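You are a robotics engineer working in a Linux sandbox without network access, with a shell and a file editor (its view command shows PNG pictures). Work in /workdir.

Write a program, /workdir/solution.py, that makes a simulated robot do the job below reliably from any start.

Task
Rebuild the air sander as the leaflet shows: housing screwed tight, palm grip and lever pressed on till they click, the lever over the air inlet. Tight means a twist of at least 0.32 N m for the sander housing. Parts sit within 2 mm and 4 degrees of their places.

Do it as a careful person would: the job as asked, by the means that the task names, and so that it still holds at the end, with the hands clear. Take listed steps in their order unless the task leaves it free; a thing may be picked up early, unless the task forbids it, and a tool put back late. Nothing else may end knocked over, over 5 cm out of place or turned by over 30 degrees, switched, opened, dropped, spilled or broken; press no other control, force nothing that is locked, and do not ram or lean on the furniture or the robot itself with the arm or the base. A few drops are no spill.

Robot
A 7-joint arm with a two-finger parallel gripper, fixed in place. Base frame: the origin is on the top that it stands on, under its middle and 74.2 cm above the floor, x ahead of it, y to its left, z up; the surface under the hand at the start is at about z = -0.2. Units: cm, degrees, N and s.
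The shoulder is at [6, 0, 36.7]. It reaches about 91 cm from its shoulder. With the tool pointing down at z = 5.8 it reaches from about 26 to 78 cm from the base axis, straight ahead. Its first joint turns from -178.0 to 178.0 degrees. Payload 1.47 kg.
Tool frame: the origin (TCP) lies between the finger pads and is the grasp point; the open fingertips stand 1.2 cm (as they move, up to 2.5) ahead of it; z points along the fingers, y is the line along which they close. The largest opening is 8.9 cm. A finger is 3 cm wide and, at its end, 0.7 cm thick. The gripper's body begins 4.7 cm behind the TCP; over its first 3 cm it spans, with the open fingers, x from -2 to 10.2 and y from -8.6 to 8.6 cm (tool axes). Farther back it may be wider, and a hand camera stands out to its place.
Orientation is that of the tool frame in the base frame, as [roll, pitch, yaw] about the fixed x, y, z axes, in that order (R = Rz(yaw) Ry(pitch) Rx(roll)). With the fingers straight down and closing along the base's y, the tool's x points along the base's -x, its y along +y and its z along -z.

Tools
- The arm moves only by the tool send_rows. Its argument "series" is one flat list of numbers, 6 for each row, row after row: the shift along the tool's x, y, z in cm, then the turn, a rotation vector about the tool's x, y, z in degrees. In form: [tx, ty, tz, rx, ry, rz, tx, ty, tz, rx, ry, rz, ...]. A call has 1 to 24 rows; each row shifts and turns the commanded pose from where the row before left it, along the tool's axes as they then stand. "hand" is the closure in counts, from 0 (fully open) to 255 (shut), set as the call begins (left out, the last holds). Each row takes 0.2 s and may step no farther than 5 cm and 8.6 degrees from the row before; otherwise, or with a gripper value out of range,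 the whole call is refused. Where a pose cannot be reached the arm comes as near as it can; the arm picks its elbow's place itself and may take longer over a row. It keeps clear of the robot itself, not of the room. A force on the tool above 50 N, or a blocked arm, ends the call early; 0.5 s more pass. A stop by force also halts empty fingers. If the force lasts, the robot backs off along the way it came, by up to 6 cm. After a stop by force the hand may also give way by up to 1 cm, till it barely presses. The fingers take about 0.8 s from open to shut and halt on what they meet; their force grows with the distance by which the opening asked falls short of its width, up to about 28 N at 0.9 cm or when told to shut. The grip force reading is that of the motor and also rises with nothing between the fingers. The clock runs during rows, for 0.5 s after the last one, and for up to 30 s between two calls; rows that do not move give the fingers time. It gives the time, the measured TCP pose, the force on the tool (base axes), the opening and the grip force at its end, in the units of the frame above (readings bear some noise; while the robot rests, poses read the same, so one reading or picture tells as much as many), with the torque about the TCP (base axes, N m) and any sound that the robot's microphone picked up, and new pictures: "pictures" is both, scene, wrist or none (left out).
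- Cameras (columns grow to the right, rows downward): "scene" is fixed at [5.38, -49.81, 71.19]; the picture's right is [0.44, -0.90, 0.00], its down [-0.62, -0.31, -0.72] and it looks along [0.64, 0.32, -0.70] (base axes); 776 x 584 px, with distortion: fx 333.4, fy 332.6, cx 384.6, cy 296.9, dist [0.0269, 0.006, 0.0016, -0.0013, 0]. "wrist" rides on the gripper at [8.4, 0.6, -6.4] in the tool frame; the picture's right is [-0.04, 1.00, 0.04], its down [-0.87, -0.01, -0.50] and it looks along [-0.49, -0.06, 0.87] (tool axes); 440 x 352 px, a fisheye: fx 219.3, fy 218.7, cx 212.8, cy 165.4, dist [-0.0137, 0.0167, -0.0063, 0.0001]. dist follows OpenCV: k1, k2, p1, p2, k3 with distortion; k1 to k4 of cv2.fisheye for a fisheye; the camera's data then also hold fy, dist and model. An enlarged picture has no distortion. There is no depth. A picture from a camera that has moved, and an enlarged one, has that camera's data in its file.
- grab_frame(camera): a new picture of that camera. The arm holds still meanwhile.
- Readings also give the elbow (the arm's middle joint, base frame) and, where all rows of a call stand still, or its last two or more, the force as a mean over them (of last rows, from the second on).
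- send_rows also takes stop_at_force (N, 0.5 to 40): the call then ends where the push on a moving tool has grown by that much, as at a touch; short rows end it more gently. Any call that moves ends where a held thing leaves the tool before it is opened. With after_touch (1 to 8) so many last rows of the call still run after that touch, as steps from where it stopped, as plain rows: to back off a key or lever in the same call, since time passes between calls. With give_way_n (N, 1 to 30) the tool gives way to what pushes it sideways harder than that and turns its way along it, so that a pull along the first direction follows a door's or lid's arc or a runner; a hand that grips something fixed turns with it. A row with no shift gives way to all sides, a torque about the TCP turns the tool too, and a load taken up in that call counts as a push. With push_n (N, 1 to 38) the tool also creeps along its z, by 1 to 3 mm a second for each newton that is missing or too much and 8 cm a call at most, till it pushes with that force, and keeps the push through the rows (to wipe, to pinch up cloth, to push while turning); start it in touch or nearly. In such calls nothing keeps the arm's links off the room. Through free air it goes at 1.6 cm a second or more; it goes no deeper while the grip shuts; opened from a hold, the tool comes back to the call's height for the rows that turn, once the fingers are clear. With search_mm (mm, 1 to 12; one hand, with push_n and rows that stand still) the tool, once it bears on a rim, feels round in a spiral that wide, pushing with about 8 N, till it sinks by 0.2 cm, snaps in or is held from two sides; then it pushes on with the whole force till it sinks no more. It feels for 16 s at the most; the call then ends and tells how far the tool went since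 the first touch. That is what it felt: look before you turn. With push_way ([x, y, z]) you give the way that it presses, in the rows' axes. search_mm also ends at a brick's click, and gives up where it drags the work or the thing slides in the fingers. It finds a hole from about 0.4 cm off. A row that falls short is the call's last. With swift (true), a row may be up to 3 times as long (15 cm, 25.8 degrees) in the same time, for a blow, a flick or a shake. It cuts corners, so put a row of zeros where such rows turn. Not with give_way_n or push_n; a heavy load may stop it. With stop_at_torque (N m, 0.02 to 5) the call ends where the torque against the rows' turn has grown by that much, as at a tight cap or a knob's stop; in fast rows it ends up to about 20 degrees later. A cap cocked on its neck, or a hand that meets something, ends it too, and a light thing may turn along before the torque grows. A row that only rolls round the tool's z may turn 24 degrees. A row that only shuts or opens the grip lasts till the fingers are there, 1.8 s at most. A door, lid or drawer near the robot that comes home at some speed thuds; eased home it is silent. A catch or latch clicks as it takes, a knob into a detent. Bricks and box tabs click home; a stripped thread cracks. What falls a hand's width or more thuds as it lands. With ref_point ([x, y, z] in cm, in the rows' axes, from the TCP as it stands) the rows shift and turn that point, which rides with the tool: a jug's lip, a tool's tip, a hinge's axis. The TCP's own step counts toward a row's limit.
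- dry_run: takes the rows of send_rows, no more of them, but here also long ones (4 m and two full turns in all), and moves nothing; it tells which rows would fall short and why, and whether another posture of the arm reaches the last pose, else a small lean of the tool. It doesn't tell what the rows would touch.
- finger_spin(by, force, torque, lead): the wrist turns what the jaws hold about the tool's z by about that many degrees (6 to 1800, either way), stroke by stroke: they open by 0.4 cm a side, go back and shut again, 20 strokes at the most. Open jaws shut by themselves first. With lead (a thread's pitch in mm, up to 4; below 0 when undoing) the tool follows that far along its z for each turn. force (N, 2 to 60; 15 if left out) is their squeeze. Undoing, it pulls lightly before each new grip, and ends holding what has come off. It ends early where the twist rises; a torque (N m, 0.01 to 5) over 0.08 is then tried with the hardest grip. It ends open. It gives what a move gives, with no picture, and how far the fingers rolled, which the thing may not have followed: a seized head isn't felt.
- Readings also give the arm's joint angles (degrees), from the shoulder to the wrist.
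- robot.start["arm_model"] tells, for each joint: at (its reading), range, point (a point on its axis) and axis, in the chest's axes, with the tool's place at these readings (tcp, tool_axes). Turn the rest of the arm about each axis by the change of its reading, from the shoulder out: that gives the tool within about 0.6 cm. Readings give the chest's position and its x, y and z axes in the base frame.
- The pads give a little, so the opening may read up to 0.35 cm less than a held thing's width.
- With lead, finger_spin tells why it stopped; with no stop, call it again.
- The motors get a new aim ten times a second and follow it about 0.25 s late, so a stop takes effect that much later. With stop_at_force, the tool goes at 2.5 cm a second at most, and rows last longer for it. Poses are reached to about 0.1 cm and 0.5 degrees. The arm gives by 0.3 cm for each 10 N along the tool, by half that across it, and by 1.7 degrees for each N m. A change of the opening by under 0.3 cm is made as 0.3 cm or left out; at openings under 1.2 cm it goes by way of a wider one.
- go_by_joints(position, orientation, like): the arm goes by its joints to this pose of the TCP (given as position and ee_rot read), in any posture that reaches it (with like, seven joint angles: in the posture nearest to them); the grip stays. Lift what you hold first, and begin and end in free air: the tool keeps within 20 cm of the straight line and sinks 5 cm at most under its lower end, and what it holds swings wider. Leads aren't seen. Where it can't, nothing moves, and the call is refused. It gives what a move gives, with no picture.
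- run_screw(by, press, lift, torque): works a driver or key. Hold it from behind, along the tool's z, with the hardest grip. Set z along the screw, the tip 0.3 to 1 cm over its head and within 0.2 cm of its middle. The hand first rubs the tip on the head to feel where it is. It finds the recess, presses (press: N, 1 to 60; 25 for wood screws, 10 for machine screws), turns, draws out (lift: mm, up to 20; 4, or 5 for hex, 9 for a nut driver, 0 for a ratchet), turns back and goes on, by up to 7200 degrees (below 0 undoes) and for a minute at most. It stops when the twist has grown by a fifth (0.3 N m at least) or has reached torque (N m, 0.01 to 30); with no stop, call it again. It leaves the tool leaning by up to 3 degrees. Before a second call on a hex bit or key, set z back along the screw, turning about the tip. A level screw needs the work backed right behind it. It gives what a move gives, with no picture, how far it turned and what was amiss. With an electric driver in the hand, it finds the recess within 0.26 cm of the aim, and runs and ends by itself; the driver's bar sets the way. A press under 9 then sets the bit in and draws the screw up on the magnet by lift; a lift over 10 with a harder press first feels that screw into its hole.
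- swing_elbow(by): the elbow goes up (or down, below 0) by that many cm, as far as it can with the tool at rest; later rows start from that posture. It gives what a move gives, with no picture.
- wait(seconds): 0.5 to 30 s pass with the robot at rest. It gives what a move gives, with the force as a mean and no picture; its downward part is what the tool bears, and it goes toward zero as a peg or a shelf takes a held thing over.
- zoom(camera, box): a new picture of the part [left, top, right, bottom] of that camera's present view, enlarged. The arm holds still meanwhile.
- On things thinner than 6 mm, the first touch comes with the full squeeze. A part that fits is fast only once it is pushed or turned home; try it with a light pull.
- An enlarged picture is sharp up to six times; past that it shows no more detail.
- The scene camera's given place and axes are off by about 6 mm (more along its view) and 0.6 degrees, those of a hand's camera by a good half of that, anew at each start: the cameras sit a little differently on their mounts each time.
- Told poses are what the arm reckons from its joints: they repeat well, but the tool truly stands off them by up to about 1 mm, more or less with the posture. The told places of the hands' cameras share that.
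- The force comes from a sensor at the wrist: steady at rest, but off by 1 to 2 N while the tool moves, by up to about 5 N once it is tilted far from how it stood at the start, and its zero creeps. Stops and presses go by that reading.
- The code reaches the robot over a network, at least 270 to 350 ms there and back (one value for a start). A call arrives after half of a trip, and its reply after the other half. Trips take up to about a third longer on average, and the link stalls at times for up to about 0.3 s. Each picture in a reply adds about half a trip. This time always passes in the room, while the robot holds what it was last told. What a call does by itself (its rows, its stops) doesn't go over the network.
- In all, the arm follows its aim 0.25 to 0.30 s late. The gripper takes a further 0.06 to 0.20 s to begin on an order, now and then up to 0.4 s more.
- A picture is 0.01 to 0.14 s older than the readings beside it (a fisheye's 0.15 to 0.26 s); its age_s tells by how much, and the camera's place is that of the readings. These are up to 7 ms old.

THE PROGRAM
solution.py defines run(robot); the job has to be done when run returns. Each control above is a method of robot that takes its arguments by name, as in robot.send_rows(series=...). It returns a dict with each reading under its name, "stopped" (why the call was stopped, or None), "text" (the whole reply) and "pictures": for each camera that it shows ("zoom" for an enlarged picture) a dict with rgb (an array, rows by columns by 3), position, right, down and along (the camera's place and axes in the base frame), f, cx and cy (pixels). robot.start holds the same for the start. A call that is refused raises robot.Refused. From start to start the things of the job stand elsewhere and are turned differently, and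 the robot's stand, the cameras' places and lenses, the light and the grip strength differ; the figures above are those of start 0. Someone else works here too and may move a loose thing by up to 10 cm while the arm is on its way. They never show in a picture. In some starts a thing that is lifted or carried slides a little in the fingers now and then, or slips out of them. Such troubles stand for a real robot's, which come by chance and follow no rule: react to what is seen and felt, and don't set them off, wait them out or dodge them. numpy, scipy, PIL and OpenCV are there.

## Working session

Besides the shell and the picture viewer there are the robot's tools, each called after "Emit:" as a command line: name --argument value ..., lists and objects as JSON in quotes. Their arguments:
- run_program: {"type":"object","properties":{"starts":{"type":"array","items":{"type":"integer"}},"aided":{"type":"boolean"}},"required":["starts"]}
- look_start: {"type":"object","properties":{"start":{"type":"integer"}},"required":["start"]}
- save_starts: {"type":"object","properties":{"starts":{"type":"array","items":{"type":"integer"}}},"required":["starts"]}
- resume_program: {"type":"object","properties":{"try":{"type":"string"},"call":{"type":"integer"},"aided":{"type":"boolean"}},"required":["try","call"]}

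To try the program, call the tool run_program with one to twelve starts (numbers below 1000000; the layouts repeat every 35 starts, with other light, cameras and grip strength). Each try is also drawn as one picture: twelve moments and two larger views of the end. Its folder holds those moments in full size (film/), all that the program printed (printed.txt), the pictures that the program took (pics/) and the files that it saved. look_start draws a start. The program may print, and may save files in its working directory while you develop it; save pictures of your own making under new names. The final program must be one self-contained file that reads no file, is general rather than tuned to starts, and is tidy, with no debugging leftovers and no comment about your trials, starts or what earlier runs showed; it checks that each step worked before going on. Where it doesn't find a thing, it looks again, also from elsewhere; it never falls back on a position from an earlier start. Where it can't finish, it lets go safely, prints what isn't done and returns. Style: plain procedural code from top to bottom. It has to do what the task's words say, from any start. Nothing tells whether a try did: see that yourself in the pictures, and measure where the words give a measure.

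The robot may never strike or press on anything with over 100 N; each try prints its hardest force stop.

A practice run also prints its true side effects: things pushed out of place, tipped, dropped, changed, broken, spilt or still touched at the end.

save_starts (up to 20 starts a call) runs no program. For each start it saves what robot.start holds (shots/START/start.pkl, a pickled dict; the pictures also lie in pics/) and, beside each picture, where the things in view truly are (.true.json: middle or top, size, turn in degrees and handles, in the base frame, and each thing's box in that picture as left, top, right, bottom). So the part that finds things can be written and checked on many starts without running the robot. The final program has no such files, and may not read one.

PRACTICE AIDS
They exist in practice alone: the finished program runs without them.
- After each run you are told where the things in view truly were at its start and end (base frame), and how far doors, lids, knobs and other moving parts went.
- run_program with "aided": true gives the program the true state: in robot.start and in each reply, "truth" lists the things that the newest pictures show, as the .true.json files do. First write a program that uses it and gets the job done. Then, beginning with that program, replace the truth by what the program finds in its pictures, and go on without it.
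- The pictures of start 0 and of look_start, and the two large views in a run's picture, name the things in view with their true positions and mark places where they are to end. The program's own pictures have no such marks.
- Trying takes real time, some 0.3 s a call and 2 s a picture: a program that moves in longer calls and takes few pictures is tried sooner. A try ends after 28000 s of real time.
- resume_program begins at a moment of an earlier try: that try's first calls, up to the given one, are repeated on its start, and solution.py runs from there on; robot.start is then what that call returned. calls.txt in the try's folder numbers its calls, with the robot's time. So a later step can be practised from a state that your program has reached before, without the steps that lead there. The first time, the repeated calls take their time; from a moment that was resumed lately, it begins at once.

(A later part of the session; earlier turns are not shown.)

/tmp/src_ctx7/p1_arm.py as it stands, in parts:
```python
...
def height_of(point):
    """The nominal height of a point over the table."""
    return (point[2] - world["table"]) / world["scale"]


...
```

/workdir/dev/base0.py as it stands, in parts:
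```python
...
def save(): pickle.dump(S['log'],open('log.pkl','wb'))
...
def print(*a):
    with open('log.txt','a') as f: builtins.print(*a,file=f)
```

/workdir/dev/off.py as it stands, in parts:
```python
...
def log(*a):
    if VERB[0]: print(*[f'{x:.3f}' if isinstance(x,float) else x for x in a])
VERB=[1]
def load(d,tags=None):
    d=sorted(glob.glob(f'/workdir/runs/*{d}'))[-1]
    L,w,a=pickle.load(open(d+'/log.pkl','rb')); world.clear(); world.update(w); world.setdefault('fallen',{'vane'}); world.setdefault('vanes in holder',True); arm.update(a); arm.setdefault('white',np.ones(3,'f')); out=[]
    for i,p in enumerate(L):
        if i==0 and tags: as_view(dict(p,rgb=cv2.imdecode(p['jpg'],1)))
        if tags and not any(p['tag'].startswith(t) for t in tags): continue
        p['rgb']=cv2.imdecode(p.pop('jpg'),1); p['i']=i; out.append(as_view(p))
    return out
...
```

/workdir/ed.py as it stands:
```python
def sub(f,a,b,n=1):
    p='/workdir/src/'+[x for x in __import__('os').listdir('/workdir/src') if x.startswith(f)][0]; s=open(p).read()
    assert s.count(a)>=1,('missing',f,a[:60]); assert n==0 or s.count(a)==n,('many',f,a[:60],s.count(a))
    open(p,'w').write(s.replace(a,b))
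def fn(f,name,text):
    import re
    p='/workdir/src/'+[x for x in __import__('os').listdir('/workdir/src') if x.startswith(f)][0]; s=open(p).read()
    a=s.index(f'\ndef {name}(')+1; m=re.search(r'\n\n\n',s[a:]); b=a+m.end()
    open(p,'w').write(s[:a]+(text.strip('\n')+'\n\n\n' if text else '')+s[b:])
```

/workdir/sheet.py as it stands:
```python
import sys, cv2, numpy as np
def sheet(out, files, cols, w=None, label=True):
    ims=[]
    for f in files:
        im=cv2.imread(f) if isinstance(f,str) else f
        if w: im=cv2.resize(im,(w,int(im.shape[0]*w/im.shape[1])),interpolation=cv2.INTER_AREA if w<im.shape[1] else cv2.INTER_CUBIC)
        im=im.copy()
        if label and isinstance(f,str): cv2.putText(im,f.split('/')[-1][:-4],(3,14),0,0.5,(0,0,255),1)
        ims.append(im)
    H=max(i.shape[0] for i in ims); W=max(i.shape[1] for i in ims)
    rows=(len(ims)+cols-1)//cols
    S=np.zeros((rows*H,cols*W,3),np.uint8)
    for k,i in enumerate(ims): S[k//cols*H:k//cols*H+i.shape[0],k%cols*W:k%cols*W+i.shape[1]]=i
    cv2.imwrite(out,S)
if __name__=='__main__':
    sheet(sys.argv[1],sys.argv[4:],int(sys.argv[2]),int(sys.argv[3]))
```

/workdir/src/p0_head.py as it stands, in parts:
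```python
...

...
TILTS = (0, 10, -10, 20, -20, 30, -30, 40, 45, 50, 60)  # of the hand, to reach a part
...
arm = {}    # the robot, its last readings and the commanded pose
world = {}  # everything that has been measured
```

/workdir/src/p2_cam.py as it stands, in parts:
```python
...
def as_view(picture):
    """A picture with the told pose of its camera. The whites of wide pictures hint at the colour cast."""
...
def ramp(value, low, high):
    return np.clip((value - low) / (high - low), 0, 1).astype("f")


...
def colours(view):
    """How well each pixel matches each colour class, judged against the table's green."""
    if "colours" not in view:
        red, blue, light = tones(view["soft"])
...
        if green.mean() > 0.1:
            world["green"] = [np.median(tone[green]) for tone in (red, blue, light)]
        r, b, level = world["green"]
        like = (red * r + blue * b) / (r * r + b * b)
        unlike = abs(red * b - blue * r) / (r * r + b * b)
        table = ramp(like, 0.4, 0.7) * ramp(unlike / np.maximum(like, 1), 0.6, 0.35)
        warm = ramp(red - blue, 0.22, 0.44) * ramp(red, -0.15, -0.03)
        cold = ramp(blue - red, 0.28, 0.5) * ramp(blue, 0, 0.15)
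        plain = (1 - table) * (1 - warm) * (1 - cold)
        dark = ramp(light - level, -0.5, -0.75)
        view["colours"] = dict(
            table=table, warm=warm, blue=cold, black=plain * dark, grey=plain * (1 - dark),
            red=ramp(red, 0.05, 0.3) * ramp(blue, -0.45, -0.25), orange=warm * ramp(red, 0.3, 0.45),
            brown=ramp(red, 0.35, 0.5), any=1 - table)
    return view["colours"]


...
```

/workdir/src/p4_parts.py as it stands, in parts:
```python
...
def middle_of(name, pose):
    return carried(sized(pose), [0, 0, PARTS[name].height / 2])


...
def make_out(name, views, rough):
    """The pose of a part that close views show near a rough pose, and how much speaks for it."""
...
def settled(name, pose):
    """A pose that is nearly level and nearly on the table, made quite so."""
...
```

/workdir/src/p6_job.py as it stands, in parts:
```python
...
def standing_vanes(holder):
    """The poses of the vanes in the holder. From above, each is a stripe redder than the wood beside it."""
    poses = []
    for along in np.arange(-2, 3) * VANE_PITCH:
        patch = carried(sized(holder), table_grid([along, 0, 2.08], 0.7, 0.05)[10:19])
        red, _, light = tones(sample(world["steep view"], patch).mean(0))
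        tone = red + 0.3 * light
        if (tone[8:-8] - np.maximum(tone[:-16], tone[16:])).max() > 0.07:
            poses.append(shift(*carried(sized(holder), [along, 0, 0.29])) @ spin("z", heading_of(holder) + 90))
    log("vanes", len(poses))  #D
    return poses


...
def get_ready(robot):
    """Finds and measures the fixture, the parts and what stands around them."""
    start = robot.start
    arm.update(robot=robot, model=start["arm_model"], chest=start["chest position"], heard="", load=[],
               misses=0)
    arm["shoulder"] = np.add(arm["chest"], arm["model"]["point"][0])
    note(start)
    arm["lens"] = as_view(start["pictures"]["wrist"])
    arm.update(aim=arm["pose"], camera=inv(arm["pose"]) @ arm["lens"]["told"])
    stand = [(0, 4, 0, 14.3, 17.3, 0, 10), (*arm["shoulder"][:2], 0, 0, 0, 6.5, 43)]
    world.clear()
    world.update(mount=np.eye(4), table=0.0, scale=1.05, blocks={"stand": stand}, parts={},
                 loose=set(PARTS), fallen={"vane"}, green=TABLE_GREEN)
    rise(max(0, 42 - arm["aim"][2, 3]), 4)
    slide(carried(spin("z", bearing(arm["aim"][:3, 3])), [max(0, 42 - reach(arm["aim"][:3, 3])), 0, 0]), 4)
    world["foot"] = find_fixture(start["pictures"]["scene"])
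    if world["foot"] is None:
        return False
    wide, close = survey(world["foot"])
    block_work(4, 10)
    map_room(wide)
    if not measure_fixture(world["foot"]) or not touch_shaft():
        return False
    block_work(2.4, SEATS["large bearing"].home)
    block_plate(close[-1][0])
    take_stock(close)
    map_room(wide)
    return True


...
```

```bash
cd /workdir && cat > dev/t61.py <<'EOF'
exec(open('dev/off.py').read()); VERB[0]=0
import os,time
R=[]
for d in sorted(glob.glob('runs/04[123]_*')):
    L,w,a=pickle.load(open(d+'/log.pkl','rb')); world.clear(); world.update(w); arm.update(a); seen={}
    dec=lambda p: as_view(dict(p,rgb=cv2.imdecode(p['jpg'],1)))
    H=[p for p in L if p.get('fits') and p['fits'][0][0]=='holder' and 'rough' not in p]
    if not H: continue
    world['steep view']=dec(H[0]); standing_vanes(settled('holder',H[0]['fits'][0][4]))
    for v in L:
        if 'rough' not in v or v['rough'][0]!='vane': continue
        n,rough,ids,w=v['rough']
        T=[t for i in ids for t in L[i]['truth'] or [] if t['name']=='rotor vane' and (min(t['tilt'],180-t['tilt'])>12 or t['centre'][2]-world['table']<1.08)]
        T=[t for t in T if norm((middle_of(n,rough)-t['centre'])[:2])<3.5]
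        k=tuple(np.round(T[0]['centre'])) if T else ('no',*np.round(rough[:2,3]/6))
        if k in seen or len(ids)<2 or len(seen)>12: continue
        seen[k]=1; world.update(w)
        m,P=make_out(n,[dec(L[i]) for i in ids],rough); P=settled(n,P)
        e=10*(middle_of(n,P)-T[0]['centre']) if T else np.full(3,np.nan)
        R.append((int(d[-3:]),v['i'],m,norm(e[:2]),e[2],T[0]['tilt'] if T else -1,height_of(middle_of(n,P))))
np.save(sys.argv[1],R)
EOF
python3 dev/t61.py /tmp/old.npy & sleep 8
python3 - <<'EOF'
from ed import *
sub('p2','''            brown=ramp(red, 0.35, 0.5), any=1 - table)''','''            brown=ramp(red - world["wood"], 0.16, 0.31) * ramp(red + light - level, -0.85, -0.6),
            any=1 - table)''')
sub('p2',"judged against the table's green.","judged against the table's green and the holder's wood.")
sub('p6','''        tone = red + 0.3 * light
''','''        tone, world["wood"] = red + 0.3 * light, red.min()
''')
sub('p6','green=TABLE_GREEN)','green=TABLE_TONES, wood=WOOD_REDNESS)')
sub('p0','TABLE_GREEN = (-0.3, -0.2, 4.9)  # its rough tones, till it has been seen','TABLE_TONES, WOOD_REDNESS = (-0.3, -0.2, 4.9), 0.2  # rough values, till these have been seen')
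EOF
python3 dev/t61.py /tmp/new.npy; wait; python3 - <<'EOF'
import numpy as np
np.set_printoptions(suppress=True,linewidth=200,precision=2)
a,b=np.load('/tmp/old.npy'),np.load('/tmp/new.npy'); t=a[:,5]>=0
print(t.sum(),(~t).sum(),'mean merit',a[t,2].mean(),b[t,2].mean(),'z err',np.abs(a[t,4]).mean(),np.abs(b[t,4]).mean())
k=t&((np.minimum(a[:,2],b[:,2])<.85)|(abs(b[:,4])>2.5))|~t&(np.maximum(a[:,2],b[:,2])>.7)&(a[:,6]<5)
print(np.c_[a[:,:2],a[:,5],a[:,2],b[:,2],a[:,3],b[:,3],a[:,4],b[:,4],b[:,6]][k])
EOF
```

```text
45 24 mean merit 1.078225186136034 1.014218228995771 z err 0.8393901557205907 0.9161636683069874
[[311.    79.     0.     0.95   0.69   0.87   0.8    0.59   0.59   0.89]
 [320.    73.    90.     0.69   1.18   0.31   0.48   2.17   0.46   1.19]
 [320.    75.    -1.     0.58   1.05    nan    nan    nan    nan   1.05]
 [320.   143.    -1.     0.49   1.05    nan    nan    nan    nan   1.17]
 [322.    70.    -1.     0.84   0.62    nan    nan    nan    nan   1.52]
 [322.    84.    -1.     0.91   0.88    nan    nan    nan    nan   0.89]
 [322.    93.    90.     1.15   1.15  36.54  36.54  -2.65  -2.65   0.14]
 [322.   105.   180.     0.92   0.85   1.35   1.37   0.01   0.01   0.89]
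 [324.   100.     0.     0.91   0.74   1.31   1.37   0.27   0.27   0.89]
 [331.    71.     0.     0.83   0.46   0.61   0.61   0.51   0.51   0.89]
 [331.    94.    90.     0.94   0.81   0.51   0.61   1.33   1.33   0.4 ]
 [331.   137.    90.     0.97   0.67   0.89   1.     1.33   6.56   0.9 ]
 [331.   142.   180.     0.87   0.55   0.15   0.16   0.51   0.51   0.89]
 [336.   125.    -1.     0.97   0.96    nan    nan    nan    nan   0.14]
 [336.   138.     0.     0.82   0.62   0.6    0.51  -0.15  -0.15   0.89]
 [338.    55.    90.     0.82   0.95   4.1    1.    -0.79  -1.11   1.02]
 [338.   108.    90.     1.08   0.69   0.86   0.84   0.51   0.51   0.4 ]]
```

```bash
cd /workdir && ls && wc -l src/*.py && cat src/p0_head.py src/p1_arm.py src/p2_cam.py
```

```text
build.py
dev
ed.py
last.sh
lg.sh
pics
runs
s.sh
sheet.py
shots
solution.py
src
start0
v
   49 src/dev.py
   81 src/p0_head.py
  289 src/p1_arm.py
  242 src/p2_cam.py
  172 src/p3_room.py
  351 src/p4_parts.py
  278 src/p5_handle.py
  422 src/p6_job.py
   28 src/x_collect.py
   64 src/x_drop.py
   22 src/x_slip.py
    7 src/x_vanes.py
 2005 total
"""Rebuilds the air sander on its fixture.

Lengths are in cm and angles in degrees. A pose is a 4 x 4 matrix in the base
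frame. A part's own frame has its origin in the middle of its underside, with z
up. Part sizes are nominal; their common scale is measured on the fixture.
"""
from collections import namedtuple
from itertools import product

import cv2
import numpy as np
from numpy.linalg import inv, norm
from scipy import ndimage
from scipy.optimize import least_squares
from scipy.spatial import ConvexHull
from scipy.spatial.transform import Rotation

# A bar has half its length along x, and half its width as its radius; a round part has no length.
# The face is what shows in the part's colour from above, as rings and boxes.
Part = namedtuple("Part", "length radius height colour face")
PARTS = {
    "large bearing": Part(0, 1.206, 0.844, "blue", [(0.69, 1.0)]),
    "lower plate": Part(0, 2.32, 1.48, "grey", [(0.51, 2.32)]),
    "rotor": Part(0, 1.527, 1.82, "black", [(0, 1.53)]),
    "cylinder": Part(0, 2.09, 1.86, "grey", [(1.78, 2.05)]),
    "vane": Part(0.398, 0.144, 1.786, "brown", [(-0.4, 0.4, -0.15, 0.15)]),
    "holder": Part(7.42, 2.04, 1.015, "warm", [(-7.42, 7.42, -2.04, 2.04)]),
    "upper plate": Part(0, 2.32, 1.2, "warm", [(0.51, 2.32)]),
    "small bearing": Part(0, 1.02, 0.844, "red", [(0.68, 0.82)]),
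    "housing": Part(0, 2.698, 7.56, "orange", None),
    "palm grip": Part(0, 2.69, 1.2, "black", [(0.79, 2.69)]),
    "lever": Part(3.5, 0.74, 0.97, "grey", [(-3.4, 3.4, -0.7, 0.7)]),
}

# Heights of a part's underside over the table: where it meets the work, below which it has
# entered, and at home. Then how far up the part the fingertips hold it, and their opening to press.
Seat = namedtuple("Seat", "meets entered home hold astride")
SEATS = {
    "large bearing": Seat(8.69, 8.58, 4.06, 0.15, 1.3),
    "lower plate": Seat(7.6, 7.4, 4.06, 0.3, 3.7),
    "rotor": Seat(8.69, 8.2, 5.28, 0.7, 1.3),
    "cylinder": Seat(7.12, 5.42, 5.28, 0.7, 3.2),
    "vane": Seat(7.12, 6.7, 5.28, 1.06, 1.3),
    "upper plate": Seat(8.69, 7.7, 6.88, 0.3, 2.4),
    "small bearing": Seat(8.69, 8.58, 7.64, 0.15, 1.3),
    "housing": Seat(8.69, 6.3, 3.35, 3.6, 0),
    "palm grip": Seat(10.9, 9.9, 9.12, 0.3, 2.4),
    "lever": Seat(10.9, 10.7, 10.38, 0.2, 0),
}

ONE_WAY_UP = ("lower plate", "upper plate", "palm grip", "lever")
SHAFT_TOP = 8.69
SOCKET = -1.5  # along the lever, whose thin end is at +x
VANE_PITCH = 2.79  # in the holder
VANE_PLAY = 8  # degrees round the shaft that take a vane across its slot and square it
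TOUCH, FIRM_PUSH = -5, 38  # N that end a press; any touch exceeds the first
TIGHT, AMPLY_TIGHT = 0.32, 0.44  # N m

# Where a part that catches is tried next, along and across the fingers' width.
FEELING = [(0, 0), (0.09, 0), (-0.09, 0), (0, 0.08), (0, -0.08)]

# Colour steps across an edge, from outside to inside.
ANY, DARK, LIGHT, SLOT = (0, 0, 0), (-1, -1, -1), (1, 1, 1), (0, -1, -1)
BLUE, RED, WARM, GREY = (-0.7, 0, 0.7), (0.8, -0.5, -0.3), (1, -0.7, -0.3), (1, -1.6, 1)

TABLE_TONES, WOOD_REDNESS = (-0.3, -0.2, 4.9), 0.2  # rough values, till these have been seen
TILTS = (0, 10, -10, 20, -20, 30, -30, 40, 45, 50, 60)  # of the hand, to reach a part
EDGE_DOUBT = 2.0  # pixels

WORK = ("work", "shaft")  # the blocks that the hand may close in on
WIDEST = 8.88
HOVER = 4.5
SURVEY_DISTANCE = 46
LOOK_DISTANCE = 30
ROOM_HEIGHT = 30  # nothing on the table is taken to be taller
ROOM_CELL = 1.0

arm = {}    # the robot, its last readings and the commanded pose
world = {}  # everything that has been measured


# ---------------------------------------------------------------- geometry

def shift(x, y, z):
    pose = np.eye(4)
    pose[:3, 3] = x, y, z
    return pose


def spin(axes, degrees):
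    pose = np.eye(4)
    pose[:3, :3] = Rotation.from_euler(axes, degrees, degrees=True).as_matrix()
    return pose


def moved(x):
    """The pose for three shifts and a rotation vector."""
    pose = shift(*x[:3])
    pose[:3, :3] = Rotation.from_rotvec(x[3:6], degrees=True).as_matrix()
    return pose


def above(pose, height):
    return shift(0, 0, height) @ pose


def carried(pose, points):
    return np.asarray(points) @ pose[:3, :3].T + pose[:3, 3]


def wrap(degrees, period=360):
    return (degrees + period / 2) % period - period / 2


def likeliest(pairs):
    """The pair of a score and a pose that scores highest."""
    return max(pairs, key=lambda pair: pair[0])


def direction(vector):
    return np.degrees(np.arctan2(vector[..., 1], vector[..., 0]))


def bearing(point):
    """The direction in which a point lies from the arm's first joint."""
    return direction(point - arm["shoulder"])


def reach(point):
    return norm((point - arm["shoulder"])[..., :2], axis=-1)


def on_table(points):
    return points * np.array([1, 1, 0]) + [0, 0, world["table"]]


def height_of(point):
    """The nominal height of a point over the table."""
    return (point[2] - world["table"]) / world["scale"]


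def heading_of(pose):
    return direction(pose[..., :3, 0])


def lean(pose):
    return np.degrees(np.arccos(np.clip(pose[2, 2], -1, 1)))


def pointing_down(heading, tilt=0, roll=0):
    """Fingers down with the camera's side toward heading; a tilt swings the fingertips that way."""
    return spin("z", heading) @ spin("x", 180 + roll) @ spin("y", tilt)


# ---------------------------------------------------------------- the arm's shape and reach

def fingertip(opening):
    """How far the fingertips stand ahead of the TCP."""
    return np.sqrt(5.5 ** 2 - (opening / 2 - 0.9) ** 2) - 3


def forward(joints):
    """Tool poses, joint axes and points on those axes, for rows of joint angles."""
    model = arm["model"]
    pose = np.tile(shift(*arm["chest"]), (len(joints), 1, 1))
    axes, points = [], []
    for axis, point, angles in zip(model["axis"], model["point"], (joints - model["at"]).T):
        axes.append(pose[:, :3, :3] @ axis)
        points.append(pose[:, :3, :3] @ point + pose[:, :3, 3])
        turn = Rotation.from_rotvec(np.outer(angles, axis) / norm(axis), degrees=True).as_matrix()
        pose[:, :3, :3] = pose[:, :3, :3] @ turn
        pose[:, :3, 3] = points[-1] - pose[:, :3, :3] @ point
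    tool = shift(*model["tcp"])
    tool[:3, :3] = np.transpose(model["tool_axes"])
    return pose @ tool, np.stack(axes, 1), np.stack(points, 1)


def postures(poses, like=None):
    """Joint angles for tool poses, NaN where out of reach. The elbow stays up, or as in like."""
    poses = np.array(poses)
    low, high = np.transpose(arm["model"]["range"]) + [[3], [-3]]
    high[0], low[1], low[3], high[3], low[5] = 112, -40, 38, 174, -82
    joints = np.tile([0., 20, 0, 115, 0, 40, 0] if like is None else like, (len(poses), 1))
    if like is None:
        joints[:, 0] = bearing(poses[:, :3, 3] - 25 * poses[:, :3, 2])
        joints[:, 6] = wrap(joints[:, 0] - direction(poses[:, :3, 1]) - 90)
    for _ in range(30):
        now, axes, points = forward(joints)
        turn = Rotation.from_matrix(poses[:, :3, :3] @ now[:, :3, :3].swapaxes(1, 2))
        error = np.c_[(poses - now)[:, :3, 3] / 30, turn.as_rotvec()]
        rates = np.dstack([np.cross(axes, now[:, None, :3, 3] - points) / 30, axes])
        rates[:, 2] = 0
        pull = np.linalg.solve(rates.swapaxes(1, 2) @ rates + 1e-3 * np.eye(6), error[..., None])
        step = np.degrees(rates @ pull)[..., 0]
        joints += step / np.maximum(1, abs(step).max(1, keepdims=True) / 20)
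        joints[:, :6] = np.clip(joints, low, high)[:, :6]
    joints[:, 6] = wrap(joints[:, 6])
    joints[(norm(error, axis=1) > 2e-3) | (abs(joints[:, 6]) > high[6])] = np.nan
    return joints


def hand_balls(opening):
    """Balls (x, y, z, radius) in the tool frame that cover the hand."""
    tip, half = fingertip(opening), opening / 2
    x, y, z = arm["camera"][:3, 3]
    balls = [(0, 0, -10, 4.3), (0, 0, -14.5, 4.8), (0, 0, -19, 5.2), (0, 0, -24, 6),
             (-3.8, 0, -9.3, 2.5), (-3.8, 0, -11.5, 2.5), (5, 0, -10, 3)]
    for side in (-1, 1):
        balls += [(along, side * (half + 0.35), tip - back, 0.35)
                  for along in (-1.15, 0, 1.15) for back in (0.35, 1.6, 3.2)]
        balls += [(0, side * (half + out), tip - back, size)
                  for out, back, size in ((0.8, 1.8, 0.8), (1.3, 3.8, 1.4), (2.0, 6.0, 1.9))]
        balls += [(0, side * (half + 2.4), -6, 2.4), (0, side * 1.8, -7, 2.6),
                  (x, y + side, z - 0.7, 2.7)]
    return np.array(balls)


def hand_height(pose, opening):
    """How far the hand's lowest point is over the table."""
    balls = hand_balls(opening)
    return (carried(pose, balls[:, :3])[:, 2] - balls[:, 3]).min() - world["table"]


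def clearance(joints, opening, skip=(), load=()):
    """For rows of joint angles, the least gap between the arm with its load and anything else."""
    gap = np.full(len(joints), -99.0)
    valid = ~np.isnan(joints[:, 0])
    if not valid.any():
        return gap
    poses, _, points = forward(joints[valid])
    balls = np.vstack([hand_balls(opening), *load])
    forearm = np.stack([points[:, 5] + share * (points[:, 3] - points[:, 5])
                        for share in (0, 0.25, 0.5)], 1)
    at = np.hstack([balls[:, :3] @ poses[:, :3, :3].swapaxes(1, 2) + poses[:, None, :3, 3], forearm])
    size = np.r_[balls[:, 3], 6, 6.5, 6.5]
    free = (distance_to_things(at, skip) - size).min(1)
    floor = (at[..., 2] - size).min(1) - world["table"]
    gap[valid] = np.where(floor < 0, floor - 5, free)
    return gap


def distance_to_blocks(at, skip=()):
    """From points to the nearest block: x, y, heading, half length, half width, rounding and top."""
    x, y, heading, length, width, rounding, top = np.transpose(
        [block for name, group in world["blocks"].items() if name not in skip for block in group])
    local = (at[..., :1] - x + 1j * (at[..., 1:2] - y)) * np.exp(-1j * np.radians(heading))
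    beside = np.hypot((abs(local.real) - length).clip(0), (abs(local.imag) - width).clip(0))
    return np.hypot((beside - rounding).clip(0), (at[..., 2:] - top).clip(0)).min(-1)


def distance_to_things(at, skip=()):
    """From points to the bulky things and to the blocks that stand for all the others."""
    bulky = at[..., 2] - ROOM_HEIGHT
    if "room" in world:
        cells = np.moveaxis((at - world["floor"][0, 0]) / ROOM_CELL, -1, 0)
        bulky = ndimage.map_coordinates(world["room"], cells, order=1, mode="nearest")
    return np.minimum(bulky, distance_to_blocks(at, skip))


def room_at(poses, opening, skip=()):
    """The clearance at each of some tool poses, for an arm that comes down to it from above."""
    gaps = clearance(postures([*poses, *above(np.array(poses), HOVER)]), opening, skip)
    return gaps.reshape(2, -1).min(0)


# ---------------------------------------------------------------- moving

def note(reply):
    """Keeps the readings of a reply."""
    arm["pose"] = shift(*reply["position"]) @ spin("xyz", reply["ee_rot"])
    arm["joints"] = np.array(reply["joint angles"], float)
    arm["width"] = reply["width"]
    arm["force"] = np.array(reply["ft_force"], float)
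    arm["twist"] = reply["torque"][2]
    arm["steady"] = False
    if "heard" in reply["text"]:
        arm["heard"] += reply["text"].split("heard", 1)[1]
    if "left the tool" in reply["text"]:
        settle()  # till the fingers have shut on whatever is left
    if "the measured one" in reply["text"] or "out of reach" in reply["text"]:
        arm["aim"] = arm["pose"]
    return reply


def settle():
    if not arm["steady"]:
        note(arm["robot"].wait(seconds=0.5))
        arm["steady"] = True


def send(rows, **options):
    return note(arm["robot"].send_rows(series=np.ravel(rows).astype(float).tolist(), **options))


def slide(way, step=2.0, **options):
    """Shifts the commanded pose along a straight way. False if something stopped it."""
    start, way = arm["aim"], np.array(way, float)
    count = int(np.clip(np.ceil(norm(way) / step), 1, 24))
    arm["aim"] = shift(*way) @ start
    reply = send([np.r_[way @ start[:3, :3] / count, 0, 0, 0]] * count, **options)
    if reply["stopped"] and arm["aim"] is not arm["pose"]:
        share = (arm["pose"] - start)[:3, 3] @ way / max(way @ way, 1e-6)
        arm["aim"] = shift(*(np.clip(share, 0, 1) * way)) @ start
    return not reply["stopped"]


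def rise(height, step=2.0, **options):
    return slide([0, 0, height], step, **options)


def counts(opening):
    return int(np.clip(round(255 * (1 - opening / WIDEST)), 0, 255))


def set_opening(opening):
    if abs(opening - arm["width"]) > 0.1:
        send(np.zeros((2, 6)), hand=counts(opening))


def swing(goal, joints, splits=2):
    """A move by the joints, in halves if the robot finds no way in one go. True if it arrived."""
    angles = Rotation.from_matrix(goal[:3, :3]).as_euler("xyz", degrees=True)
    try:
        reply = arm["robot"].go_by_joints(position=goal[:3, 3].tolist(), orientation=angles.tolist(),
                                          like=joints.tolist())
    except arm["robot"].Refused:
        halfway = (arm["joints"] + joints) / 2
        return (splits > 0 and swing(forward(halfway[None])[0][0], halfway, splits - 1)
                and swing(goal, joints, splits - 1))
    arm["aim"] = goal
    return not note(reply)["stopped"]


def drawn_back(pose, height):
    """A pose raised to at least that height and drawn toward the middle of the arm's range."""
    place = pose[:3, 3]
    up = max(0, world["table"] + height - place[2])
    outward = np.clip(np.clip(reach(place), 32, 62) - reach(place), -0.6 * up, 0.6 * up)
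    return shift(*carried(spin("z", bearing(place)), [outward, 0, up])) @ pose


def travel(goal, skip=()):
    """Goes through free air to a pose, by the lowest way that is clear. True if it arrived."""
    start, last = arm["joints"], postures([goal])[0]
    ends = clearance(np.array([start, last]), arm["width"], skip, arm["load"])
    wanted = min(2.0, ends.min() - 0.2)
    routes = []
    for height in (0, 9, 14, 19, 26, 36, 48, 56):
        out, back = drawn_back(arm["pose"], height), drawn_back(goal, height)
        stops = np.array([start, postures([out], start)[0], postures([back])[0], last])
        stops = stops[~np.isnan(stops[:, 0]) | [False, False, False, True]]
        path = np.vstack([np.linspace(a, b, 30) for a, b in zip(stops, stops[1:])])
        sink = min(arm["pose"][2, 3], goal[2, 3]) - forward(np.nan_to_num(path))[0][:, 2, 3].min()
        gap = clearance(path, arm["width"], skip, arm["load"]).min()
        routes.append((min(gap, wanted) - 0.01 * (sink > 1), -height, stops))
        if routes[-1][0] >= wanted:
            break
    gap, _, stops = max(routes, key=lambda route: route[:2])
    log("travel", goal[:3, 3], "ends", ends, "gap", gap, "via", -_)  #D
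    if gap < min(-0.1, ends[0] - 0.3):
        return False
    for a, b in zip(stops, stops[1:]):
        pieces = int(np.ceil((abs(b - a) / [40, 50, 40, 70, 60, 60, 140]).max()))
        for joints in np.linspace(a, b, pieces + 1)[1:]:
            if min(abs(joints - arm["joints"]).max(), abs(joints - last).max()) > 1:
                if not swing(forward(joints[None])[0][0], joints):
                    return False
    return swing(goal, last)


# ---------------------------------------------------------------- pictures

def as_view(picture):
    """A picture with the told pose of its camera. The whites of wide pictures hint at the colour cast."""
    told, rgb = shift(*picture["position"]), picture["rgb"].astype("f")
    told[:3, :3] = np.transpose([picture["right"], picture["down"], picture["along"]])
    if picture.get("model") == "fisheye":
        arm["white"] = np.median(rgb[rgb.min(2) >= np.percentile(rgb.min(2), 92)], 0) + 1
    soft = cv2.GaussianBlur(rgb * np.sqrt(arm["white"][1] / arm["white"]), (0, 0), 0.8)
    return dict(picture, told=told, soft=soft, grain=np.median(abs(np.diff(soft, axis=0))) + 0.1)


def eye(view):
    return view["told"] @ world["mount"]


def pixels(view, points):
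    """Where points that are given in the camera's frame show in its picture."""
    flat, depth = points[..., :2], points[..., 2:]
    if view.get("model") == "fisheye":
        aside = norm(flat, axis=-1, keepdims=True) + 1e-9
        angle = np.arctan2(aside, depth)
        bent = angle * np.polyval([*view["dist"][::-1], 1], np.minimum(angle, 1.3) ** 2)
        return flat / aside * bent * [view["f"], view["fy"]] + [view["cx"], view["cy"]]
    return flat / np.maximum(depth, 1e-3) * view["f"] + [view["cx"], view["cy"]]


def sample(view, points, image=None):
    """The picture's colours at a grid of points in the base frame; 0 outside of it."""
    at = pixels(view, carried(inv(eye(view)), points)).astype("f")
    return cv2.remap(view["soft"] if image is None else image, at, None, cv2.INTER_LINEAR)


def whole_view():
    settle()
    return as_view(arm["robot"].grab_frame(camera="wrist")["pictures"]["wrist"])


def close_view(point, radius):
    """An enlarged picture of what lies within a radius of a point."""
    settle()
    lens = arm["lens"]
    size = np.array(lens["rgb"].shape[1::-1])
    seen = carried(inv(arm["pose"] @ arm["camera"] @ world["mount"]), point)
    half = np.clip(lens["f"] * np.arctan2(radius, norm(seen)), 30, size.min() / 2)
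    middle = np.clip(pixels(lens, seen), half, size - half)
    box = np.r_[middle - half, middle + half].tolist()
    return as_view(arm["robot"].zoom(camera="wrist", box=box)["pictures"]["zoom"])


def look_down_on(point, distance, apart=0):
    """Brings the camera steeply over a point, at least so far from where it is.

    The camera's told pose is truest while the forearm is not rolled far.
    """
    set_opening(WIDEST)
    camera = pointing_down(0, 18) @ shift(*-arm["camera"][:3, 3])
    ways = np.array([(slant, turn) for slant in range(-48, 37, 12)
                     for turn in (0, 45, -45, 90, -90, 135, -135, 165, -165)])
    poses = np.array([shift(*point) @ spin("z", bearing(point)) @ spin("y", slant) @ spin("z", turn)
                      @ shift(0, 0, distance) @ camera for slant, turn in ways])
    joints = postures(poses)
    usable = norm(((poses - arm["pose"]) @ arm["camera"])[:, :3, 3], axis=1) >= apart
    usable &= clearance(joints, arm["width"]) > 1.5
    costs = abs(ways + [1, 0]) @ [1, 0.03] + 0.4 * (abs(joints[:, 4]) - 30).clip(0)
    return any(travel(pose) for pose in poses[usable][costs[usable].argsort()[:3]])


def table_grid(middle, half, cell):
    """Level points around a point, with rows along y and columns along x."""
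    steps = np.arange(-round(half / cell), round(half / cell) + 1) * cell
    x, y = np.meshgrid(steps, steps)
    return np.dstack([x, y, 0 * x]) + middle


def ramp(value, low, high):
    return np.clip((value - low) / (high - low), 0, 1).astype("f")


def tones(rgb):
    """Redness, blueness and brightness, as logarithms."""
    red, green, blue = np.moveaxis(np.log(rgb + 10.0), -1, 0)
    return red - green, blue - green, green


def colours(view):
    """How well each pixel matches each colour class, judged against the table's green and the holder's wood."""
    if "colours" not in view:
        red, blue, light = tones(view["soft"])
        green = (red < -0.1) & (blue < 0.05) & (red + blue < -0.22)
        if green.mean() > 0.1:
            world["green"] = [np.median(tone[green]) for tone in (red, blue, light)]
        r, b, level = world["green"]
        like = (red * r + blue * b) / (r * r + b * b)
        unlike = abs(red * b - blue * r) / (r * r + b * b)
        table = ramp(like, 0.4, 0.7) * ramp(unlike / np.maximum(like, 1), 0.6, 0.35)
        warm = ramp(red - blue, 0.22, 0.44) * ramp(red, -0.15, -0.03)
        cold = ramp(blue - red, 0.28, 0.5) * ramp(blue, 0, 0.15)
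        plain = (1 - table) * (1 - warm) * (1 - cold)
        dark = ramp(light - level, -0.5, -0.75)
        view["colours"] = dict(
            table=table, warm=warm, blue=cold, black=plain * dark, grey=plain * (1 - dark),
            red=ramp(red, 0.05, 0.3) * ramp(blue, -0.45, -0.25), orange=warm * ramp(red, 0.3, 0.45),
            brown=ramp(red - world["wood"], 0.16, 0.31) * ramp(red + light - level, -0.85, -0.6),
            any=1 - table)
    return view["colours"]


def lumps(mask):
    """The connected pieces of a mask, the largest first."""
    labels, _ = ndimage.label(mask)
    return [labels == i + 1 for i in np.argsort(-np.bincount(labels.ravel())[1:])[:40]]


def hull_of(mask, corners=None):
    """The filled convex hull of a mask, or of some corners in a mask of that shape."""
    corners = np.argwhere(mask)[:, ::-1] if corners is None else corners
    hull = cv2.convexHull(corners.round().astype(np.int32))
    return cv2.fillConvexPoly(np.zeros(mask.shape[:2], np.uint8), hull, 1) > 0


def covered(view, points):
    """The pixels that the hull of some points covers."""
    return hull_of(view["rgb"], pixels(view, carried(inv(eye(view)), points)))


def outside(shapes, pose, points, camera):
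    """How far level points lie outside of some posed shapes, as they show from a camera's place.

    A shape is a ring (inner, outer), a box (left, right, near, far) or the corners of a solid.
    """
    ways = carried(spin("z", heading_of(pose) + 7.5), circle(1, 0, count=24)[:, :3]).T
    away, gaps = norm(points, axis=-1), []
    for shape in shapes:
        if len(shape) == 2:
            gaps.append(np.maximum(shape[0] - away, away - shape[1]))
            continue
        solid = carried(pose, shape if len(shape) > 4 else [(x, y, 0) for x in shape[:2] for y in shape[2:]])
        shadow = camera + (solid - camera) * camera[2] / (camera[2] - solid[:, 2:])
        gaps.append((points @ ways - (shadow @ ways).max(0)).max(-1))
    return np.min(gaps, 0)


def mean_over(image, kernel):
    return cv2.filter2D(image, -1, kernel / kernel.sum(), borderType=cv2.BORDER_CONSTANT)


def best_match(views, grid, colour, shapes, headings, allowed=1, ground=0):
    """The score and the pose of the place on a grid where a coloured shape stands out best.

    Around it there has to be table, or other ground that is known.
    """
    cell = grid[0, 1, 0] - grid[0, 0, 0]
    around = table_grid(0, 1.2 * max(np.abs(shape).max() for shape in shapes) + 1.6, cell / world["scale"])
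    seen = [((eye(view)[:3, 3] - grid.mean((0, 1))) / world["scale"],
             sample(view, grid, colours(view)[colour]), sample(view, grid, 1 - colours(view)[colour]),
             np.maximum(sample(view, grid, colours(view)["table"]), ground)) for view in views]

    def matched(heading):
        score = allowed
        for camera, match, other, table in seen:
            away = outside(shapes, spin("z", heading), around, camera)
            score = score * mean_over(match, ramp(away, cell / 2, -cell / 2))
            score *= mean_over(other, abs(away - 0.35) < 0.25) ** 2
            score *= ramp(mean_over(table, abs(away - 1.2) < 0.3), -0.15, 0.7)
        return abs(score.max()) ** (1 / len(views)), heading, score.argmax()

    best = max(map(matched, headings))
    if len(headings) > 1:
        best = max(map(matched, best[1] + np.arange(-4.5, 5, 1.5)))
    return best[0], shift(*grid.reshape(-1, 3)[best[2]]) @ spin("z", best[1])


# ---------------------------------------------------------------- fitting shapes to pictures

def circle(radius, height, contrast=(0, 0, 0), arc=(0, 360), count=48):
    """An outline: rows of point, tangent and the colour step to look for (zeros: any)."""
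    angle = np.radians(np.linspace(*arc, 2 * count + 1)[1::2])
    x, y, zero = np.cos(angle), np.sin(angle), 0 * angle
    return np.c_[radius * x, radius * y, zero + height, -y, x, zero, np.tile(contrast, (count, 1))]


def line(start, end, contrast=(0, 0, 0), count=8):
    """A straight outline; the colour step is from its right side to its left."""
    points = np.linspace(start, end, count + 2)[1:-1]
    return np.c_[points, np.tile([*np.subtract(end, start), *contrast], (count, 1))]


def strip(profile, half_width, contrast):
    """The outlines around a strip that follows a profile of x and z."""
    rim = [(x, -half_width, z) for x, z in profile] + [(x, half_width, z) for x, z in profile[::-1]]
    return [line(a, b, contrast, 12) for a, b in zip(rim, rim[1:] + rim[:1])]


def find_edges(view, outline, pose, span):
    """Looks across an outline, posed in the camera's frame, for the nearest strong edges."""
    at = pixels(view, carried(pose, outline[:, :3]))
    along = pixels(view, carried(pose, outline[:, :3] + 1e-3 * outline[:, 3:6])) - at
    along /= norm(along, axis=1, keepdims=True) + 1e-12
    normal, steps = along[:, ::-1] * [-1, 1], np.arange(-span - 1, span + 1.01, 0.5)
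    across = at[:, None] + normal[:, None] * steps[:, None]
    band = np.mean([cv2.remap(view["soft"], (across + aside * along[:, None]).astype("f"), None,
                              cv2.INTER_CUBIC, borderMode=cv2.BORDER_REPLICATE)
                    for aside in (-4, -2, 0, 2, 4)], 0)
    change, contrast = band[:, :-2] - band[:, 2:], outline[:, None, 6:]
    size = norm(contrast, axis=2)
    slope = np.where(size > 0, (change * contrast).sum(2) / (size + 1e-9), 0.7 * norm(change, axis=2))
    peaks = slope * (slope == ndimage.maximum_filter1d(slope, 3))
    best = np.argmax(peaks[:, 1:-1] * np.exp(-0.5 * (steps[2:-2] / span) ** 2), 1)
    before, peak, after = (slope[np.arange(len(at)), best + i] for i in range(3))
    nudge = np.clip(0.5 * (before - after) / np.minimum(before - 2 * peak + after, -1e-6), -1, 1)
    inside = ((at > 3) & (at < np.array(view["rgb"].shape[1::-1]) - 4)).all(1)
    weight = inside * ramp(peak / view["grain"], 2.2, 5) * (peak >= np.maximum(before, after))
    return at + (steps[best + 2] + 0.5 * nudge)[:, None] * normal, normal, weight


def fit_edges(views, outlines, posed, x, spans, spread):
    """Adjusts x till the outlines, at posed(x, view) in each camera's frame, lie on edges.

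    Gives x and, for each point of the outlines, whether an edge was found there.
    """
    first = x = np.array(x, float)

    def gaps(x):
        return np.concatenate([
            ((pixels(view, carried(posed(x, view), outline[:, :3])) - at) * normal).sum(1)
            for view, outline, (at, normal, _) in zip(views, outlines, edges)])

    for span in spans:
        edges = [find_edges(view, outline, posed(x, view), span)
                 for view, outline in zip(views, outlines)]
        seen = np.concatenate([found[2] for found in edges])
        gap = gaps(x)
        rates = np.transpose([(gaps(x + 0.01 * way) - gap) / 0.01 for way in np.diag(spread)])
        step = np.zeros(len(x))
        for tolerance in np.geomspace(span, max(0.5, span / 5), 6):
            trusted = rates.T * seen / (1 + ((gap + rates @ step) / tolerance) ** 2) / EDGE_DOUBT ** 2
            step = np.linalg.solve(trusted @ rates + np.eye(len(x)), (first - x) / spread - trusted @ gap)
        x = x + step * spread
    return x, (seen > 0.2) & (abs(gaps(x)) < 1.5)
```

```bash
cd /workdir && cat src/p3_room.py
```

```text
# ---------------------------------------------------------------- the fixture and the room

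def spot_fixture(view, around):
    """The place of a yellow ring on a blue plate with bare table around it, or None."""
    grid = table_grid([*around[:2], world["table"] + 0.7], 48, 0.2)
    away = norm(table_grid(0, 10, 0.2), axis=-1)
    blue, warm, table = (sample(view, grid, colours(view)[name]) for name in ("blue", "warm", "table"))
    score = mean_over(1 - table, away < 6) * ramp(mean_over(blue, abs(away - 5) < 1), 0, 0.4)
    score *= mean_over(1 - blue, away < 3.6) * ramp(mean_over(warm, abs(away - 3.4) < 0.6), 0, 0.2)
    score *= ramp(mean_over(table, away > 9), 0.2, 0.6) * (abs(reach(grid) - 52) < 26)
    log("fixture", grid.reshape(-1, 3)[score.argmax()], score.max())  #D
    return grid.reshape(-1, 3)[score.argmax()] - [0, 0, 0.7] if score.max() > 0.4 else None


def find_fixture(scene):
    """Looks first where the room's camera is aimed, then ahead and to both sides."""
    aim = scene["position"] - scene["along"] * scene["position"][2] / scene["along"][2]
    for side in (np.clip(bearing(aim), -55, 55), 0, 45, -45, 25, -25, 70, -70):
        place = carried(shift(*arm["shoulder"][:2], 0) @ spin("z", side), [52, 0, 0])
        for _ in range(2):
            seen = place is not None and look_down_on(place, SURVEY_DISTANCE)
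            place = spot_fixture(whole_view(), place) if seen else None
        if place is not None:
            return place
    return None


def survey(middle):
    """Wide and enlarged pictures from above a point and from a ring around it."""
    ring = carried(shift(*middle) @ spin("z", bearing(middle) - 30), circle(29, 0, count=6)[:, :3])
    wide, close = [], []
    for point in [*ring, middle]:
        if look_down_on(point, SURVEY_DISTANCE) or look_down_on(point, SURVEY_DISTANCE + 10):
            wide.append(whole_view())
            close.append((close_view(point, 21), point, 22))
    return wide, close


def fixture_outline(view, foot):
    """The edges of the shaft's tip, the flange and the yellow pad that a view can show."""
    sight = foot - eye(view)[:3, 3]
    far, aside = direction(sight), norm(sight[:2])
    half = 180 - np.degrees(np.arccos(min(1, 2.4 / aside)))
    bright, yellow = (0.33, 0.33, 0.33), (0.5, 0.5, -1)
    edges = [circle(2.36, 3.94, bright, (far - half, far + half)), circle(0.464, 8.59, count=36),
             circle(3.54, 0.69, yellow, (far + 100, far + 260) if aside > 3 else (0, 360))]
    if aside > 3:
        edges.append(circle(2.35, 3.38, bright, (far + half + 10, far + 350 - half), 30))
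    return np.vstack(edges)


def measure_fixture(guess):
    """Finds the fixture's place and scale, and how the camera truly sits on the hand."""
    over = shift(*-arm["camera"][:2, 3], 0)
    steep, slanted = [], []
    for turn, height, offset in ((0, 26, over), (-120, 15.5, over), (-120, 14.5, None), (0, 14.5, None),
                                 (0, 15.5, over), (120, 24, over), (120, 15.5, over), (120, 14.5, None)):
        pose = above(shift(*guess), height) @ pointing_down(bearing(guess) + turn)
        if travel(pose if offset is None else pose @ offset):
            view = close_view(guess + [0, 0, 4], 4.2)
            (slanted if offset is None else steep).append(view)
    if len(steep) < 3 or not slanted:
        return False
    return fit_fixture(steep, slanted, guess)


def mounted(x):
    """The camera's true pose against its told one, for a shift across the tool and a turn."""
    return moved(np.r_[[x[0], x[1], 0] @ arm["camera"][:3, :3], x[2:5]])


def spot_pad(view, guess):
    """The pixels of the yellow pad's rim, in a view from above."""
    grid, radii = table_grid(guess + [0, 0, 0.7], 6, 0.06), np.arange(3.1, 4.3, 0.06)
    warm, away = sample(view, grid, colours(view)["warm"]), norm(table_grid(0, 4.4, 0.06), axis=-1)
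    scores = np.array([mean_over(warm, abs(away - radius + 0.1) < 0.1)
                       - mean_over(warm, abs(away - radius - 0.1) < 0.1) for radius in radii])
    size, row, column = np.unravel_index(scores.argmax(), scores.shape)
    return pixels(view, carried(inv(eye(view)), circle(radii[size], 0)[:, :3] + grid[row, column]))


def fit_fixture(steep, slanted, guess):
    """Fits the camera's mount and the fixture's place and scale: first to the pad, then to all edges."""
    def posed(x, view):
        return inv(view["told"] @ mounted(x)) @ shift(*x[5:8]) @ np.diag([x[8], x[8], x[8], 1])

    def gaps(x):
        return np.ravel([pixels(view, carried(posed(x, view), circle(3.54, 0.69)[:, :3])) - rim
                         for view, rim in zip(steep, rims)])

    rims, views = [spot_pad(view, guess) for view in steep], steep + slanted
    first, spread = np.r_[np.zeros(5), guess, 1.05], np.r_[[0.3] * 5, 2, 2, 1, 0.05]
    x = least_squares(lambda x: np.r_[gaps(x) / 10, (x - first) / spread], first, x_scale="jac").x
    log("coarse", x, abs(gaps(x)).mean())  #D
    x, found = fit_edges(views, [fixture_outline(view, x[5:8]) for view in views], posed, x,
                         (14, 10, 7, 5, 3, 2, 2), spread)
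    log("fine", x, found.mean())  #D
    if found.mean() > 0.6:
        world.update(mount=mounted(x), foot=x[5:8], table=x[7], scale=x[8])
    return found.mean() > 0.6


def on_shaft(height, heading=0.0):
    """The pose on the shaft's axis at a nominal height over the table."""
    return above(shift(*world["foot"]), height * world["scale"]) @ spin("z", heading)


def touch_shaft():
    """Ties the heights in the pictures to the fingertips, by a light touch on the shaft's tip."""
    tip = above(on_shaft(SHAFT_TOP), fingertip(0)) @ pointing_down(bearing(world["foot"]))
    set_opening(0)
    if not travel(above(tip, 2), WORK):
        return False
    touched = not rise(-3.5, 0.2, stop_at_force=3)
    settle()
    error = arm["pose"][2, 3] - tip[2, 3]
    log("touch", error, arm["force"])  #D
    rise(4)
    set_opening(WIDEST)
    world["mount"] = shift(*-error * arm["camera"][2, :3]) @ world["mount"]
    world["foot"][2] = world["table"] = world["table"] + error
    return touched


def map_room(views):
    """Maps the bulky things: space is free where some picture shows the table through it."""
    floor = table_grid(world["foot"], 66, ROOM_CELL)
    levels = np.arange(0, ROOM_HEIGHT + 15, ROOM_CELL)[:, None, None]
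    cells = np.vstack([floor + [0, 0, level] for level in levels.ravel()])
    free = np.any([sample(view, cells, cv2.erode(colours(view)["table"], None)) > 0.5
                   for view in views], 0).reshape(-1, *floor.shape[:2]) | (levels > ROOM_HEIGHT)
    away = (floor - world["foot"])[..., :2]
    taken = hull_of(lumps(free[0])[0]) & ~free[0] & (reach(floor) > 27) & (norm(away, axis=-1) > 9)
    taken &= distance_to_blocks(floor) > 2.5
    solid = levels < np.zeros(taken.shape)
    for rank, lump in enumerate(lumps(ndimage.binary_opening(taken))):
        thing = ndimage.binary_dilation(hull_of(lump), iterations=4) & ~free
        if rank == 0:
            # The largest is the leaflet, which leans back from its front edge.
            ways = circle(1, 0, count=360)[:, :2]
            front = (away[lump] @ ways.T).min(0)
            solid |= thing & (levels < 2.2 * (away @ ways[front.argmax()] - front.max() + 0.5))
        elif thing[:round(12 / ROOM_CELL)].all(0).any():
            solid |= thing
    world["room"] = (ndimage.distance_transform_edt(~solid.T) - 0.3) * ROOM_CELL
    world.update(floor=floor, bare=free[0])


def block_at(pose, length, width, rounding, top):
    """A block of some nominal size around a pose."""
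    return (*pose[:2, 3], heading_of(pose), *world["scale"] * np.array([length, width, rounding]),
            on_shaft(top)[2, 3])


def block_work(radius, top):
    """Lets the shaft, and a post of that nominal size, count as blocks."""
    world["blocks"]["work"] = [block_at(on_shaft(0), 0, 0, radius, top)]
    world["blocks"]["shaft"] = [block_at(on_shaft(0), 0, 0, 0.5, SHAFT_TOP)]


def block_plate(view):
    """Lets the fixture's plate and what stands on it count as blocks."""
    _, pose = best_match([view], table_grid(world["foot"] + [0, 0, 0.5], 11, 0.2), "any",
                         [(-6.4, 6.4, -4.4, 4.4)], range(0, 180, 3))
    plate = on_shaft(0, heading_of(pose))
    world["blocks"].update(
        plate=[block_at(plate, 6.45, 4.45, 0, 0.55), block_at(plate, 0, 0, 3.55, 0.7)],
        clamps=[block_at(plate, 5.65, 0.92, 0, 2.1), block_at(plate, 0, 0, 3.1, 2.2)],
        bolts=[block_at(sized(plate) @ shift(x, y, 0), 0, 0, 0.45, 0.9)
               for x in (-5.4, 5.4) for y in (-3.35, 3.35)])
```

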